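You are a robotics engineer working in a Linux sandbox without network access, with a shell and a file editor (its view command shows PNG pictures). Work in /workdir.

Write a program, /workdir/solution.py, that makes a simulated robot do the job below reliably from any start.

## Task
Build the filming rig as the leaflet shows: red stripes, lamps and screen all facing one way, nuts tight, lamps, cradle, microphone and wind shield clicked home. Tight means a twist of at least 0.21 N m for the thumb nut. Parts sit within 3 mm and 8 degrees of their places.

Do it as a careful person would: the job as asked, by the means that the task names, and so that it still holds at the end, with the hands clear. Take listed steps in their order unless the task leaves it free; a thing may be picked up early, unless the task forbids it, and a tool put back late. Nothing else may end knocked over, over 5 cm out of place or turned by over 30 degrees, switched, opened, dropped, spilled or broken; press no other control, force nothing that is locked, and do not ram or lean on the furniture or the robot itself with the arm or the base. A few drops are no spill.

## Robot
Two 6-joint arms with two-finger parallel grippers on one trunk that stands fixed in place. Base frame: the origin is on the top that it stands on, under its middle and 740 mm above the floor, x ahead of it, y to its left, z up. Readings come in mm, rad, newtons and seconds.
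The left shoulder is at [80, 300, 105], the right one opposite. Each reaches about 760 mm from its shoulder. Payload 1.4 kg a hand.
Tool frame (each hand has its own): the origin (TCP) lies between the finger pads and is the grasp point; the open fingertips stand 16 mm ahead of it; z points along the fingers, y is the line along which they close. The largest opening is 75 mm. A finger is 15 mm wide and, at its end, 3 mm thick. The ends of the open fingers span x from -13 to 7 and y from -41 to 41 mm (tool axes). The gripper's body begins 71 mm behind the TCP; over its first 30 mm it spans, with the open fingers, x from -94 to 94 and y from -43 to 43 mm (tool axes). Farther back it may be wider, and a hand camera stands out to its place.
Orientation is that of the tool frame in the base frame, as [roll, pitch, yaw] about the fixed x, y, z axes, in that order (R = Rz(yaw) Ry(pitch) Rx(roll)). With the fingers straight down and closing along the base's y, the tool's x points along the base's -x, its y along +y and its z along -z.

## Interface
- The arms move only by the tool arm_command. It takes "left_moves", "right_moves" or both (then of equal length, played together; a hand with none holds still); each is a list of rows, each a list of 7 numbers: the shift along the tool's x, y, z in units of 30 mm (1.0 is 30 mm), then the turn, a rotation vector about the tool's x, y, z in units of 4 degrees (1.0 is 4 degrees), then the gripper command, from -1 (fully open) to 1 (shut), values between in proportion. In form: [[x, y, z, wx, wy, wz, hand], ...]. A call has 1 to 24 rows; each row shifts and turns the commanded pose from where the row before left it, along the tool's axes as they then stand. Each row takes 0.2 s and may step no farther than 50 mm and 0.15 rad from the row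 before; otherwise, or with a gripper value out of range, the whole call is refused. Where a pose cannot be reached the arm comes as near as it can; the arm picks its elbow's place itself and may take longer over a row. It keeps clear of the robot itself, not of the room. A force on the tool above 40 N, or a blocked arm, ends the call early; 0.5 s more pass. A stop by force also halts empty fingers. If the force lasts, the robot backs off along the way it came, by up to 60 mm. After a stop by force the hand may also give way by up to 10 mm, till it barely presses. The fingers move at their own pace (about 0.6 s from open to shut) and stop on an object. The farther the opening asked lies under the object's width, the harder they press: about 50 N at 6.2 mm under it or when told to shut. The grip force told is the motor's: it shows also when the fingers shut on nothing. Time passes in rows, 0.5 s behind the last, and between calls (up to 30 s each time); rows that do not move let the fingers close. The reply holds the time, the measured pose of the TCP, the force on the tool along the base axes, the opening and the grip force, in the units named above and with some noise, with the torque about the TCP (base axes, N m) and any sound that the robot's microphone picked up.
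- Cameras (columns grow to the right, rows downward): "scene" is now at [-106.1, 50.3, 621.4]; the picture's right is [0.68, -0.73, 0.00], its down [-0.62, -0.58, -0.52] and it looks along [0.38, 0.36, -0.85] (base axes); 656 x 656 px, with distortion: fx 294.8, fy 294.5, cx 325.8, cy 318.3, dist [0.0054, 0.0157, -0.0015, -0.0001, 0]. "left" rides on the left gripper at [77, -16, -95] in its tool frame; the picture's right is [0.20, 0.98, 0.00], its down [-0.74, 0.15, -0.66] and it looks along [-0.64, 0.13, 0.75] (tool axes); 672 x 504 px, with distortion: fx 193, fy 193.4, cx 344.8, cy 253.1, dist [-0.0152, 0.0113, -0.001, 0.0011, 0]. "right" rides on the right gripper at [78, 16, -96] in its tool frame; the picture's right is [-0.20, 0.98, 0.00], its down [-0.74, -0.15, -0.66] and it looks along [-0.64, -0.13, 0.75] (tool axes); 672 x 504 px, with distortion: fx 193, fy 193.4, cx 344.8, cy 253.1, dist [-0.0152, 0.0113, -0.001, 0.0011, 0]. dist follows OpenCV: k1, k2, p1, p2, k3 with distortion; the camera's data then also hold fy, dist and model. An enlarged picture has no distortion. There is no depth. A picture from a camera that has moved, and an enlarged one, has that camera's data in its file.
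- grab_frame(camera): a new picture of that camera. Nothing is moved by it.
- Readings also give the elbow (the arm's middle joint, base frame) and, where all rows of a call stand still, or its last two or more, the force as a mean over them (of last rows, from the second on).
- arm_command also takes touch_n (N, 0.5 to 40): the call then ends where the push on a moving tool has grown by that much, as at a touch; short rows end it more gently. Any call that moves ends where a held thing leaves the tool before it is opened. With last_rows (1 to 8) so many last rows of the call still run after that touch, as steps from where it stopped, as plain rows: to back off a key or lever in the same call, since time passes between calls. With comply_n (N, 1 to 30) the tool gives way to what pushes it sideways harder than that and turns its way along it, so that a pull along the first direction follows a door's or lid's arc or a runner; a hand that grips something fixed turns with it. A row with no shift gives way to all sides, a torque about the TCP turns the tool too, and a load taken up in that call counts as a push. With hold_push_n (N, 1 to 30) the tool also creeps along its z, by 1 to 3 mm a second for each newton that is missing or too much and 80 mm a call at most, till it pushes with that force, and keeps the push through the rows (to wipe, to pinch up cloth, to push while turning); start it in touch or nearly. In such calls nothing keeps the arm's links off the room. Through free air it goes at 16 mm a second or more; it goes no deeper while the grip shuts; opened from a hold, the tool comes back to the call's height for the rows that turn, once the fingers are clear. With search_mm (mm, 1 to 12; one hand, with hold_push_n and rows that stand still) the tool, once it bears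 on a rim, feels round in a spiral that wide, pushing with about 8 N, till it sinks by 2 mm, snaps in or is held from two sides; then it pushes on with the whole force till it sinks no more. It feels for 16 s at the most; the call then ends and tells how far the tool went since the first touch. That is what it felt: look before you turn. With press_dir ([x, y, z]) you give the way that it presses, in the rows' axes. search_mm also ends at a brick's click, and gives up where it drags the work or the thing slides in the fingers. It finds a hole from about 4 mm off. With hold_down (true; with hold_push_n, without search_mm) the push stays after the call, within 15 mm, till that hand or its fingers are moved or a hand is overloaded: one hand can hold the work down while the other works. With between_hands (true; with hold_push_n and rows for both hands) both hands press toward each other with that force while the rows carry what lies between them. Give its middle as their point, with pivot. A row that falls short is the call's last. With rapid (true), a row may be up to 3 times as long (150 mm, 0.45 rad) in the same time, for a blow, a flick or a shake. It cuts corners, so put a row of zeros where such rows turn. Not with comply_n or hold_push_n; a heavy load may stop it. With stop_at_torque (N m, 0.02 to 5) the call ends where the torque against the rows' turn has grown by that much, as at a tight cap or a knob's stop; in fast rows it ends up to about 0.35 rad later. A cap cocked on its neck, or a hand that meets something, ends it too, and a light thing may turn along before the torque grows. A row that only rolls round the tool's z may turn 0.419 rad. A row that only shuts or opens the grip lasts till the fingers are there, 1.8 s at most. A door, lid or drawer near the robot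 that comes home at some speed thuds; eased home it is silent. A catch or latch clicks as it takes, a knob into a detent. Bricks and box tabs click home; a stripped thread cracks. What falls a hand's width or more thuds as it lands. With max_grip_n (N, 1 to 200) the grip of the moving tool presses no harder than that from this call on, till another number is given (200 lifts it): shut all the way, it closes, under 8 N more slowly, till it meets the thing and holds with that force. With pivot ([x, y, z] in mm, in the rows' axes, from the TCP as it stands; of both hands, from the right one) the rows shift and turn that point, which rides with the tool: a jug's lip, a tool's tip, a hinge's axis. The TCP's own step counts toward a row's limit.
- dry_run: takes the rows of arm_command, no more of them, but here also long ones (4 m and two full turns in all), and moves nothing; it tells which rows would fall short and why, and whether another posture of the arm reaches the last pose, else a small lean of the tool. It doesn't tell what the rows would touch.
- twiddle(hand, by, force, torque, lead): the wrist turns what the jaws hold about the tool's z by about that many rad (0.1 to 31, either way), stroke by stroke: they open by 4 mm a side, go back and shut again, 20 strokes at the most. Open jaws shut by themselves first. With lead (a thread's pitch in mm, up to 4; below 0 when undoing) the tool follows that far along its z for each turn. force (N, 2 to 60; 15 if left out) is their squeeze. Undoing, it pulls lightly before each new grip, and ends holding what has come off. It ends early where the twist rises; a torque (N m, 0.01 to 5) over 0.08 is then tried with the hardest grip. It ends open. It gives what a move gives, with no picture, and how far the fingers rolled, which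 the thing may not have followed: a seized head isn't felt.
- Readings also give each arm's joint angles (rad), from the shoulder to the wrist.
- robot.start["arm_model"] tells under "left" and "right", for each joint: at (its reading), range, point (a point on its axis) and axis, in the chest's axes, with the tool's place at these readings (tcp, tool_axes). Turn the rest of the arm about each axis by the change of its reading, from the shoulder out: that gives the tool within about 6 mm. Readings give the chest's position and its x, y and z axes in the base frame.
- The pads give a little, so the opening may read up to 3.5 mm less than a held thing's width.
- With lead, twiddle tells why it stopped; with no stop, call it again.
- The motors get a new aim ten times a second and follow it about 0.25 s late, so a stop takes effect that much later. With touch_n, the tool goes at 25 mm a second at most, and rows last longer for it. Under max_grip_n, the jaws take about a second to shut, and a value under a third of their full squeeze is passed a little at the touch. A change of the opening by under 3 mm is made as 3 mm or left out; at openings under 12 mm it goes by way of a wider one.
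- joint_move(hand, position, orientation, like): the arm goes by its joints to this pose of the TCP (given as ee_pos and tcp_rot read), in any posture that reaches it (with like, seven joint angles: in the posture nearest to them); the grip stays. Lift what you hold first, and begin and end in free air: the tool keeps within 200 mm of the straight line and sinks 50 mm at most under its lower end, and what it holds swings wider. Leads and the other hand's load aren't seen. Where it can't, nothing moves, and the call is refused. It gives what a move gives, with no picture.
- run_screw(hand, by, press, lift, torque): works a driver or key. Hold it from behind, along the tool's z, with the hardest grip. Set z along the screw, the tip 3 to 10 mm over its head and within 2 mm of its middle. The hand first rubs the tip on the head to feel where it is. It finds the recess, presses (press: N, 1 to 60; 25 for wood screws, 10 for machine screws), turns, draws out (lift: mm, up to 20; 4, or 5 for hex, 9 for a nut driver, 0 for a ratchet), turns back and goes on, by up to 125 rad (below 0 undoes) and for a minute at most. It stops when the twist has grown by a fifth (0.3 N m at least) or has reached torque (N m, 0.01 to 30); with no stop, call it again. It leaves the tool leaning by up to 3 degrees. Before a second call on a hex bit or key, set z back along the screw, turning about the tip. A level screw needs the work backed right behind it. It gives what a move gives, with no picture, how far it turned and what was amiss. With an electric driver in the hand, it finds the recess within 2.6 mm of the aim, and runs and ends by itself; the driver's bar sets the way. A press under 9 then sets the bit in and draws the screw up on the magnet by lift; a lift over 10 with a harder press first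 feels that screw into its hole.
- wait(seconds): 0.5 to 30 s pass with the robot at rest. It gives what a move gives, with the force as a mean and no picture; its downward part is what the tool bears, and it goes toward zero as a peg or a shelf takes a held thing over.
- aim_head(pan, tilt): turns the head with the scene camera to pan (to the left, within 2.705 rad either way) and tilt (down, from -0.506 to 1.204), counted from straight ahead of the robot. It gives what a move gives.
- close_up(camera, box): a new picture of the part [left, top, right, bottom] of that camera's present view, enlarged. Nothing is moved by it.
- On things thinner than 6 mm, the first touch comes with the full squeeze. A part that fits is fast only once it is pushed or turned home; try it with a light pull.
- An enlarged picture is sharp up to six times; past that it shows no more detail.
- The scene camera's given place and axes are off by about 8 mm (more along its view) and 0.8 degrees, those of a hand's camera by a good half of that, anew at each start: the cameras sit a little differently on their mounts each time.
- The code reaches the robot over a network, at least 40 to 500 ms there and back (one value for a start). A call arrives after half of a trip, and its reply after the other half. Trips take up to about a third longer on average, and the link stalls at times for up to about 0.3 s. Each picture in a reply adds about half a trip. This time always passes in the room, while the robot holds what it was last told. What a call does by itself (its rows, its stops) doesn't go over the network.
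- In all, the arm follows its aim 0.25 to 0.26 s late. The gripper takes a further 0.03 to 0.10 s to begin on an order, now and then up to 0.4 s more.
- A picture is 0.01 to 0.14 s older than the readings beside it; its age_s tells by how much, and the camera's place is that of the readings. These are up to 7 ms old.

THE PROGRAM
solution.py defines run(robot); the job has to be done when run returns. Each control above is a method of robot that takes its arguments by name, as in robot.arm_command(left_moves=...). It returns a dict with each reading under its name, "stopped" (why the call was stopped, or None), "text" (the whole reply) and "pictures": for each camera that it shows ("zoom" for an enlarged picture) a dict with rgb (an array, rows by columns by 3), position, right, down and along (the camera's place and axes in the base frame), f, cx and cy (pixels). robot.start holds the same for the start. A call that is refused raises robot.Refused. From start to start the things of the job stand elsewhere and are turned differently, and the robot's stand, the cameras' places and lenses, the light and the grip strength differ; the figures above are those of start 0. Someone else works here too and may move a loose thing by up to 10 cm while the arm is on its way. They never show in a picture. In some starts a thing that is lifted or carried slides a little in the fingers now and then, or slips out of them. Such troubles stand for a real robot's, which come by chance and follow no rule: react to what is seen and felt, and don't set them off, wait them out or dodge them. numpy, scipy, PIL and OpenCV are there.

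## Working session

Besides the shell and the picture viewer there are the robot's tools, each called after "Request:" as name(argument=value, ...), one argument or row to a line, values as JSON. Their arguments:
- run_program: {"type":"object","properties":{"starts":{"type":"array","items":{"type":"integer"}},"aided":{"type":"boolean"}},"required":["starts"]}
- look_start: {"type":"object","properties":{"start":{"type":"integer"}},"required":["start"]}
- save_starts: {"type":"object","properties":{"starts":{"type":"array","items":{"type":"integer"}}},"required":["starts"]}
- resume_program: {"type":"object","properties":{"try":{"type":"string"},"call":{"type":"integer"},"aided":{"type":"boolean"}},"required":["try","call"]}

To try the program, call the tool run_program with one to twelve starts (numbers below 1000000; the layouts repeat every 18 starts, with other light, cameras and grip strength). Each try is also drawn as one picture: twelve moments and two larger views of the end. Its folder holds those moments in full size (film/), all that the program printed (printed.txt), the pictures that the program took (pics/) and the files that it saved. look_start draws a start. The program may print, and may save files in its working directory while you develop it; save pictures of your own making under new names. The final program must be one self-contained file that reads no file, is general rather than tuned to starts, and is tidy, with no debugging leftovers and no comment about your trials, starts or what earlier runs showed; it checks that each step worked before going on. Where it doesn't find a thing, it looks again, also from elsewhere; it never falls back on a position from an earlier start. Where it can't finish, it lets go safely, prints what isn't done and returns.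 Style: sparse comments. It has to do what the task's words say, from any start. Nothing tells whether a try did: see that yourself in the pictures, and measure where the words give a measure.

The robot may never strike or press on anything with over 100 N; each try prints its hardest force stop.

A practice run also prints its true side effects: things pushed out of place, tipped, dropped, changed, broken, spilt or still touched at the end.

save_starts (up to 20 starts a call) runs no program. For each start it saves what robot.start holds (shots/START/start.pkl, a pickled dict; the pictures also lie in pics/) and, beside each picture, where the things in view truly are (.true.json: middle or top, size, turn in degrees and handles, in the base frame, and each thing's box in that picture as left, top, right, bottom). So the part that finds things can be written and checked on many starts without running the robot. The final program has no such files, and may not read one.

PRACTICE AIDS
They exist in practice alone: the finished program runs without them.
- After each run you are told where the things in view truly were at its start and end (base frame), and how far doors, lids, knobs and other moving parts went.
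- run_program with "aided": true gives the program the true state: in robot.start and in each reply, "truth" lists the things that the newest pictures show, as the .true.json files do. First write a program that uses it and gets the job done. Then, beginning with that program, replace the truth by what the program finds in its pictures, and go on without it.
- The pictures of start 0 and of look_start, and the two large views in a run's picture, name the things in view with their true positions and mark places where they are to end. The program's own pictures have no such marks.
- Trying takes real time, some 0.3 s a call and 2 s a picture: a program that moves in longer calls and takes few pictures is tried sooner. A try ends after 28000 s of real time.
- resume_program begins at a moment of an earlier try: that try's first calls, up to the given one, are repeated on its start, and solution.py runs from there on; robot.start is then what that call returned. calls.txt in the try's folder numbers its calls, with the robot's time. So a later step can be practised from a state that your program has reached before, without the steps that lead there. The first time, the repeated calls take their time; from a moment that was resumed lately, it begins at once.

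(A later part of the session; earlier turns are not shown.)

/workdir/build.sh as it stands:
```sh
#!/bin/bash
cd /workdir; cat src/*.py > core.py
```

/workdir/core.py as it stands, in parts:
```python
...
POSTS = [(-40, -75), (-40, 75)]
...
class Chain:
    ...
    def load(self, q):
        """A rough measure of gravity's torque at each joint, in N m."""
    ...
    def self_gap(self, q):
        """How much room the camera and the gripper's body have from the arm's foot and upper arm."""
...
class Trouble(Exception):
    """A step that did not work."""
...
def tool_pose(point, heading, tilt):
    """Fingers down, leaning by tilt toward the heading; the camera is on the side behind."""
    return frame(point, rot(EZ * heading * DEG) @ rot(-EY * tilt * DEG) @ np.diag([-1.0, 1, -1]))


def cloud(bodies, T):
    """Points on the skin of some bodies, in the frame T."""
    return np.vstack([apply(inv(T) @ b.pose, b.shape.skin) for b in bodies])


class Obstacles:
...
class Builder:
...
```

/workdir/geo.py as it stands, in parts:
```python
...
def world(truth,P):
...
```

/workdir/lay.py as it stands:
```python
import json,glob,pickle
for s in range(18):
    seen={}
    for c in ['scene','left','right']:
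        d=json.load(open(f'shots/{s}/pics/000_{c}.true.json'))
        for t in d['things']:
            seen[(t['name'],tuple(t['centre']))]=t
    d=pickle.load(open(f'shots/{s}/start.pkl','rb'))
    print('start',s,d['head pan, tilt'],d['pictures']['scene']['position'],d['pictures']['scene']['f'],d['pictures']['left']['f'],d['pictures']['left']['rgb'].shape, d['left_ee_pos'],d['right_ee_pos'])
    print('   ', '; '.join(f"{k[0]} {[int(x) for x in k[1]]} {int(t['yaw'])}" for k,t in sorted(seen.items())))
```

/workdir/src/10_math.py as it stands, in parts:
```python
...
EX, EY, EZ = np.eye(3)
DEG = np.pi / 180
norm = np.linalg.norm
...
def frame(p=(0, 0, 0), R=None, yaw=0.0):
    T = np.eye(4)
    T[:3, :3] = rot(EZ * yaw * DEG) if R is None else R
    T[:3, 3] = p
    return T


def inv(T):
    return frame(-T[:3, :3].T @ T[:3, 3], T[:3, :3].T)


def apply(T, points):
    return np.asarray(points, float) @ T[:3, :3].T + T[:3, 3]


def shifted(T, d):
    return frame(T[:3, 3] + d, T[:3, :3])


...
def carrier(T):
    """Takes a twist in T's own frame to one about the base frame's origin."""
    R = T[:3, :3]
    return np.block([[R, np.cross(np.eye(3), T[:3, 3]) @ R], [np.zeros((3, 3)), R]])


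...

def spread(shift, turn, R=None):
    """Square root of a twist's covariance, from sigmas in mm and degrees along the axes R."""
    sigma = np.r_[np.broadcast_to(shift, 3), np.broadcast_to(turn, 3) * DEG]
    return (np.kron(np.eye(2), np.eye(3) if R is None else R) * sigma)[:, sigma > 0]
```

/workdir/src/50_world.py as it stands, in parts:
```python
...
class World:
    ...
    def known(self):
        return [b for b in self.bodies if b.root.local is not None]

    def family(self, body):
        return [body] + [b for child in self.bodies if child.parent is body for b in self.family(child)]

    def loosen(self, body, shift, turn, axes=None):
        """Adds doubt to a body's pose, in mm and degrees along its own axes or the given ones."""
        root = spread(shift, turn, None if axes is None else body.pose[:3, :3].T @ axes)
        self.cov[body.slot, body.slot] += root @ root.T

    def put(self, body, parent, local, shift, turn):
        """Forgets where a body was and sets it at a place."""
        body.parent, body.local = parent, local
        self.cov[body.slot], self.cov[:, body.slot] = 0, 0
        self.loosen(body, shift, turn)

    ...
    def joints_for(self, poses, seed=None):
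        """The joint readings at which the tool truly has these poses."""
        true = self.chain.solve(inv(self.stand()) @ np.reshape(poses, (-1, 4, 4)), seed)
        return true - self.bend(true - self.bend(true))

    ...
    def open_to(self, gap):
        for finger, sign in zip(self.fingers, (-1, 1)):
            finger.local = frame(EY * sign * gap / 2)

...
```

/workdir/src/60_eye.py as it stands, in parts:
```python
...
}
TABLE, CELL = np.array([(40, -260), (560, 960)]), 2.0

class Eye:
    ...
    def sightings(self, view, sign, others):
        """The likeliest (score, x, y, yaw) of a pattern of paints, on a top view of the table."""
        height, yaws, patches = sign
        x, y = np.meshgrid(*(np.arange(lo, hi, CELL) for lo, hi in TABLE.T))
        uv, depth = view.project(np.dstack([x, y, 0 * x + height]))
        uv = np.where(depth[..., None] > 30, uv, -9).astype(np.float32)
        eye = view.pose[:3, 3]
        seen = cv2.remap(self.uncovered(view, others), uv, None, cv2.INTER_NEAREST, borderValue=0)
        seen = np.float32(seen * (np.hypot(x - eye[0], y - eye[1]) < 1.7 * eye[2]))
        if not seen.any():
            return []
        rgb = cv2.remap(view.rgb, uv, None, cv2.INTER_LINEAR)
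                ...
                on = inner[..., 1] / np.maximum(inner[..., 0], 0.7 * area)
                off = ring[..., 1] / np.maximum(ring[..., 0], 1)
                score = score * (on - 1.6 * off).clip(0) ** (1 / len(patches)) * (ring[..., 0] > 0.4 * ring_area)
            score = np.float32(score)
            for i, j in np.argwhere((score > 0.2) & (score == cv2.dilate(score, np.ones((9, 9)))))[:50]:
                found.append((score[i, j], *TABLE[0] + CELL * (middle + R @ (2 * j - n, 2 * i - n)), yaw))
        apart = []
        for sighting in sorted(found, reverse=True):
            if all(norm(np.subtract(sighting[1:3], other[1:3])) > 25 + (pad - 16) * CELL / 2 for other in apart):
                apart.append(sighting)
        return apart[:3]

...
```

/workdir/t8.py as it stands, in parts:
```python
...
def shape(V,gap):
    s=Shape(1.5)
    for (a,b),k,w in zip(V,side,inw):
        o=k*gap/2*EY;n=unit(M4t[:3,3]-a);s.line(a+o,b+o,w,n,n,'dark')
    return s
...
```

```bash
cd /workdir; python3 - <<'E'
s=open('src/60_eye.py').read()
s=s.replace("np.arange(lo, hi, CELL) for lo, hi in TABLE.T","np.arange(lo, hi, CELL) for lo, hi in TABLE.T")
s=s.replace("TABLE, CELL = np.array([(40, -260), (560, 960)]), 2.0","TABLE, CELL = np.array([(-60, -360), (660, 1060)]), 2.0")
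s=s.replace("""            if all(norm(np.subtract(sighting[1:3], other[1:3])) > 25 + (pad - 16) * CELL / 2 for other in apart):
                apart.append(sighting)
        return apart[:3]""","""            at = np.array(sighting[1:3])
            if np.abs(at - TABLE).min() > 110 and all(norm(at - other[1:3]) > 25 + (pad - 16) * CELL / 2 for other in apart):
                apart.append(sighting)
        return [sighting for sighting in apart[:3] if sighting[0] > 0.55 * apart[0][0]]""")
open('src/60_eye.py','w').write(s)
s=open('src/50_world.py').read()
a=s.index('    def loosen(');b=s.index('    def put(')
s=s[:a]+'''    def loosen(self, body, shift, turn, axes=None):
        """Adds doubt to a body's pose, in mm and degrees, in its own frame or in the given one."""
        root = np.diag(np.r_[np.broadcast_to(shift, 3), np.broadcast_to(turn, 3) * DEG])
        if axes is not None:
            root = carrier(inv(body.pose) @ axes) @ root
        self.cov[body.slot, body.slot] += root @ root.T

'''+s[b:]
open('src/50_world.py','w').write(s)
s=open('src/10_math.py').read()
s=s[:s.index('def spread(')].rstrip()+'\n'
open('src/10_math.py','w').write(s)
E
cat > src/65_grasp.py <<'E'


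class Part:
    """How a kind of part is held and set in."""

    def __init__(self, width, points, headings, tilts, entry, turns=(0,), clicks=False, squeeze=200):
        self.width, self.entry, self.turns, self.clicks, self.squeeze = width, entry, turns, clicks, squeeze
        self.round = len(turns) > 2
        self.grasps = [(0.6 * rank + abs(tilt) / 12, tool_pose(point, heading, tilt))
                       for rank, point in enumerate(points) for heading in headings for tilt in tilts]


ANY_TURN = range(0, 360, 15)
PARTS = {
    "remote": Part(29.5, [(0, 0, 19)], (-90, 90), (0, 10, -10, 20), entry=5.5),
    "microphone": Part(21.8, [(0, 0, 44), (0, 0, 50)], (0,), (0, 10, 20), entry=12, turns=ANY_TURN, clicks=True),
    "shield": Part(34, [(0, 0, 24)], (0,), (0, 10, 20), entry=23, turns=ANY_TURN, clicks=True, squeeze=25),
    "tube": Part(21.8, [(0, 0, 50), (0, 0, 58), (0, 0, 66), (0, 0, 42)], (0,), range(0, 45, 5), entry=110, turns=ANY_TURN),
    "bar": Part(35.6, [(0, 0, 18)], (-90, 90), (0, 5, 10, 15), entry=30),
    "nut": Part(29.5, [(0, 0, 19)], (0,), (0,), entry=16, turns=ANY_TURN),
    "cradle": Part(17.2, [(0, 0, 54)], (-90, 90), range(-30, 45, 5), entry=12, clicks=True),
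    "lamp": Part(53.6, [(0, 0, 52), (0, 0, 58), (0, 0, 46)], (0, 180), range(-10, 45, 5), entry=12, clicks=True),
    "battery": Part(35.6, [(-1, 0, 54), (-2, 0, 56)], (0, 180), range(-10, 50, 5), entry=47),
    "filter": Part(45.6, [(0, 0, 63), (0, 0, 65)], (0, 180), range(-10, 55, 5), entry=47),
    "phone": Part(8.4, [(0, y, z) for y in (0, 20, -20, 45, -45) for z in (56, 62)], (-90, 90), range(-45, 60, 5), entry=20),
}
HOVER = 8.0


def choose_grasp(world, body, seat):
    """The tool's pose in the part's frame, and the seat turned to suit, that serve both ends best."""
    part, chain = PARTS[body.kind], world.chain
    hand = world.family(world.tool)
    others = Obstacles([b for b in world.known() if b not in hand and b is not body])
    itself = Obstacles([body])
    fingers = [f.local for f in world.fingers]
    clouds = []
    for spare in (16, 8):
        world.open_to(min(75, part.width + spare))
        clouds.append(cloud(hand, world.tool.pose))
    for finger, local in zip(world.fingers, fingers):
        finger.local = local
    top = body.shape.corners[:, 2].max()
    ends = [(body.pose, (0, 20, 45), clouds[0]), (seat, (0, part.entry / 2, part.entry + HOVER), clouds[1])]

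    costs = []
    for pose, rises, _ in ends:
        goals = [shifted(pose @ frame(yaw=turn) @ grasp, rise * EZ)
                 for _, grasp in part.grasps for turn in part.turns for rise in (rises[0], rises[-1])]
        q = world.joints_for(goals).reshape(len(part.grasps), len(part.turns), 2, 6)
        room, gap = chain.room(q).min(2), np.nan_to_num(chain.self_gap(q)).min(2)
        cost = (12 - room).clip(0) / 4 + (20 - gap).clip(0) / 10 + np.abs(q[..., 5]).max(2) ** 2 / 3
        costs.append(np.where((room > 1.5) & (gap > 3), cost, np.inf))

    def best_turn(end, k):
        pose, rises, points = ends[end]
        best = np.inf, None
        for i in np.argsort(costs[end][k]):
            if costs[end][k, i] >= best[0]:
                break
            T = pose @ frame(yaw=part.turns[i]) @ part.grasps[k][1]
            gap = min(others.gap(apply(shifted(T, rise * EZ), points) + 0, 8) for rise in rises)
            if end == 0:
                gap = min(gap, itself.gap(apply(T, points), 8) + 2)
            if gap > 0.8:
                best = min(best, (costs[end][k, i] + (8 - gap) / 4, part.turns[i]))
        return best

    floor = np.array([g[0] for g in part.grasps]) + costs[0].min(1) + costs[1].min(1)
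    best = np.inf, None
    for k in np.argsort(floor):
        if floor[k] >= best[0]:
            break
        (pick_cost, pick_turn), (place_cost, place_turn) = best_turn(0, k), best_turn(1, k)
        cost = part.grasps[k][0] + pick_cost + place_cost
        if cost < best[0]:
            best = cost, (frame(yaw=pick_turn) @ part.grasps[k][1], place_turn - pick_turn)
    if best[1] is None:
        raise Trouble(f"no way to hold the {body.kind}")
    return best[1]
E
cat > /tmp/a.py <<'E'
import sys;sys.path.insert(0,'/workdir')
from dev import *
import json
def setup(n,off=None):
    d=pickle.load(open(f'/workdir/shots/{n}/start.pkl','rb'))
    class F:
        start=d
    B=Builder(F);T={}
    for t in json.load(open(f'/workdir/shots/{n}/pics/000_scene.true.json'))['things']: T.setdefault(t['name'],[]).append(frame([*t['centre'][:2],0],yaw=t['yaw']-90))
    B.base.local=T['rig base'][0];B.bar.local=T['cross bar'][0];B.remote.local=T['shutter remote'][0]
    for b,t in zip(B.nuts,T['thumb nut']): b.local=t
    B.trays[1].local=T['phone cradle'][0]@frame([5,0,0]);a,b=T['battery pack'];B.trays[0].local=frame((a[:3,3]+b[:3,3])/2,a[:3,:3])@frame([-10,0,0])
    B.shield.local=frame((B.remote.local[:3,3]+B.base.local[:3,3]+[80,-130,0])/2)
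    if off is not None: B.world.errors[:6]=off*DEG
    return B
def steps(B):
    S=[(B.remote,B.base,(30,45,12)),(B.microphone,B.base,(30,-50,14)),(B.shield,B.microphone,(0,0,58))]
    S+=[(t,B.base,(*p,12)) for t,p in zip(B.tubes,POSTS)]+[(B.bar,B.base,(-40,0,92))]+[(t,B.base,(*p,106)) for t,p in zip(B.nuts,POSTS)]
    S+=[(B.cradle,B.bar,(0,0,2))]+[(l,B.bar,(0,y,2)) for l,y in zip(B.lamps,(-135,135))]
    S+=[(b,l,(-16.5,0,25)) for b,l in zip(B.batteries,B.lamps)]+[(b,l,(12.4,0,25)) for b,l in zip(B.filters,B.lamps)]+[(B.phone,B.cradle,(0,0,40))]
    return S
if __name__=='__main__':
  for n in map(int,sys.argv[1:]):
    B=setup(n);w=B.world;print('start',n,B.base.local[:3,3])
    for b,par,at in steps(B):
        t=time.time()
        try:
            G,turn=choose_grasp(w,b,par.pose@frame(at));P=PARTS[b.kind]
            Tp=par.pose@frame(at,yaw=turn)@G;q=w.joints_for([b.pose@G,Tp,shifted(Tp,EZ*(P.entry+HOVER))])
            hd=lambda T:round(np.arctan2(-T[0,1],T[1,1])/DEG)
            print(f'  {b.kind:10s}',G[:3,3].round(),'head',hd(b.pose@G),hd(Tp),'tilt',round(np.arcsin(-G[2,0])/DEG),'room',w.chain.room(q).round(),'self',w.chain.self_gap(q).round(),'roll',(q[:2,5]/DEG).round(),f'{time.time()-t:.1f}s')
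        except Trouble as e: print('  FAIL',e,f'{time.time()-t:.1f}s')
        b.parent,b.local=par,frame(at)
E
cp /tmp/a.py plan_t.py; ./build.sh; python3 lay.py | grep -o 'start [0-9]*\|rig base [^;]*' | paste - - | awk '{printf "%s:%s ",$2,$6}'; echo; python3 plan_t.py 0 4
```

```text
0:400, 1:400, 2:300, 3:400, 4:350, 5:400, 6:400, 7:300, 8:400, 9:300, 10:300, 11:400, 12:300, 13:350, 14:300, 15:300, 16:400, 17:300, 
start 0 [240. 400.   0.]
  remote     [ 0.  0. 19.] head 61 90 tilt 0 room [28. 34. 31.] self [218. 129. 128.] roll [88. 48.] 0.0s
  microphone [ 0.  0. 44.] head 38 15 tilt 10 room [26. 36. 31.] self [175.  46.  51.] roll [-20.   1.] 0.0s
  shield     [ 0.  0. 24.] head -30 15 tilt 0 room [31. 19. 12.] self [136.  61.  63.] roll [-6.  1.] 0.0s
  tube       [ 0.  0. 50.] head 68 45 tilt 15 room [26. 28.  3.] self [181.  18.  73.] roll [ 4. 34.] 0.2s
  tube       [ 0.  0. 50.] head 68 45 tilt 25 room [35. 37. 21.] self [207.  30.  72.] roll [ 1. -7.] 0.2s
  bar        [ 0.  0. 18.] head 87 90 tilt 0 room [32. 14.  5.] self [193.  69.  78.] roll [66. 44.] 0.0s
  nut        [ 0.  0. 19.] head 158 15 tilt 0 room [4. 9. 4.] self [186.  22.  28.] roll [114.   4.] 0.0s
  FAIL no way to hold the nut 0.0s
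  cradle     [ 0.  0. 54.] head 98 90 tilt 15 room [28. 10.  6.] self [206.  76.  83.] roll [27. 54.] 0.0s
  lamp       [ 0.  0. 52.] head -8 0 tilt 20 room [34. 15. 11.] self [112.  30.  39.] roll [66. 15.] 0.0s
  lamp       [ 0.  0. 52.] head -8 0 tilt 20 room [31. 16. 12.] self [ 32. 140. 141.] roll [ 52. -61.] 0.0s
  FAIL no way to hold the battery 0.0s
  FAIL no way to hold the battery 0.0s
  filter     [ 0.  0. 63.] head -8 0 tilt 40 room [48. 21. 12.] self [155.  33.  69.] roll [50. 19.] 0.0s
  filter     [ 0.  0. 63.] head -8 0 tilt 50 room [25. 20.  7.] self [ 85. 143. 146.] roll [ 35. -71.] 0.0s
  phone      [ 0. 20. 56.] head 98 90 tilt 35 room [61.  8.  2.] self [246.  91.  99.] roll [20. 62.] 0.1s
start 4 [240. 350.   0.]
  remote     [ 0.  0. 19.] head 70 90 tilt 0 room [21. 35. 31.] self [216. 103. 104.] roll [97. 56.] 0.0s
  microphone [ 0.  0. 44.] head 17 0 tilt 0 room [21. 28. 23.] self [165.  53.  54.] roll [-39.  -0.] 0.0s
  shield     [ 0.  0. 24.] head -30 0 tilt 0 room [27. 19. 12.] self [151.  56.  59.] roll [-3. -0.] 0.0s
  tube       [ 0.  0. 50.] head 62 30 tilt 15 room [35. 28.  3.] self [188.  17.  74.] roll [-3. 39.] 0.2s
  tube       [ 0.  0. 50.] head 62 60 tilt 20 room [35. 36. 13.] self [205.  23.  71.] roll [-6. 19.] 0.2s
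  bar        [ 0.  0. 18.] head 93 90 tilt 0 room [36. 11.  3.] self [170.  48.  62.] roll [75. 56.] 0.0s
  nut        [ 0.  0. 19.] head 48 0 tilt 0 room [24.  9.  4.] self [162.  26.  33.] roll [5. 8.] 0.0s
  nut        [ 0.  0. 19.] head -53 45 tilt 0 room [21. 12.  6.] self [214.  47.  50.] roll [-95.   3.] 0.0s
  FAIL no way to hold the cradle 0.0s
  lamp       [ 0.  0. 52.] head 0 0 tilt 20 room [29. 15. 11.] self [183.  65.  72.] roll [77. 33.] 0.0s
  lamp       [ 0.  0. 52.] head 0 0 tilt 15 room [31. 15. 10.] self [109. 111. 113.] roll [ 69. -52.] 0.0s
  FAIL no way to hold the battery 0.0s
  FAIL no way to hold the battery 0.0s
  filter     [ 0.  0. 63.] head 0 0 tilt 45 room [46. 20. 11.] self [210.  55.  93.] roll [65. 42.] 0.0s
  filter     [ 0.  0. 63.] head 0 0 tilt 45 room [44. 19.  7.] self [140. 110. 126.] roll [ 56. -63.] 0.0s
  FAIL no way to hold the phone 0.1s
```

```bash
cd /workdir; cat > /tmp/b.py <<'E'
import sys;sys.path.insert(0,'/workdir')
from plan_t import *
B=setup(0);w=B.world
zs=np.arange(100,300,3)
for y in (255,300,345,350,395,400,445):
    for h in (90,-90):
        row=[]
        for t in range(-60,75,10):
            q=w.joints_for([tool_pose((200,y,z),h,t) for z in zs]);ok=(w.chain.room(q)>1.5)&(w.chain.self_gap(q)>3)
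            row.append(f'{t}:{zs[ok].max() if ok.any() else "-"}')
        print(y,h,' '.join(row))
for z in (19,):
  for t in (0,5,10,15):
    rs=np.arange(400,600,3);q=w.joints_for([tool_pose((60+r,300,z+20),0,t) for r in rs]);print(t,rs[w.chain.room(q)>1.5].max())
E
python3 /tmp/b.py
```

```text
255 90 -60:115 -50:121 -40:130 -30:136 -20:139 -10:142 0:139 10:127 20:109 30:- 40:- 50:- 60:- 70:-
255 -90 -60:- -50:- -40:106 -30:118 -20:130 -10:142 0:151 10:157 20:154 30:139 40:115 50:- 60:- 70:-
300 90 -60:- -50:106 -40:115 -30:124 -20:133 -10:139 0:142 10:139 20:124 30:106 40:- 50:- 60:- 70:-
300 -90 -60:- -50:106 -40:115 -30:124 -20:133 -10:139 0:142 10:139 20:124 30:106 40:- 50:- 60:- 70:-
345 90 -60:- -50:- -40:106 -30:118 -20:130 -10:142 0:151 10:157 20:154 30:139 40:115 50:- 60:- 70:-
345 -90 -60:115 -50:121 -40:127 -30:136 -20:139 -10:142 0:139 10:127 20:109 30:- 40:- 50:- 60:- 70:-
350 90 -60:- -50:- -40:103 -30:118 -20:130 -10:142 0:154 10:160 20:157 30:145 40:121 50:- 60:- 70:-
350 -90 -60:118 -50:124 -40:130 -30:136 -20:142 -10:145 0:139 10:127 20:106 30:- 40:- 50:- 60:- 70:-
395 90 -60:- -50:- -40:- -30:109 -20:127 -10:145 0:163 10:178 20:187 30:190 40:181 50:157 60:121 70:-
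395 -90 -60:142 -50:151 -40:157 -30:160 -20:163 -10:157 0:145 10:- 20:- 30:- 40:- 50:- 60:- 70:-
400 90 -60:- -50:- -40:- -30:109 -20:127 -10:145 0:163 10:178 20:190 30:196 40:190 50:166 60:130 70:-
400 -90 -60:148 -50:154 -40:160 -30:166 -20:166 -10:160 0:145 10:- 20:- 30:- 40:- 50:- 60:- 70:-
445 90 -60:- -50:- -40:- -30:- -20:121 -10:145 0:169 10:193 20:217 30:235 40:253 50:259 60:253 70:223
445 -90 -60:208 -50:211 -40:211 -30:208 -20:196 -10:- 0:- 10:- 20:- 30:- 40:- 50:- 60:- 70:-
0 454
5 478
10 502
15 523
```

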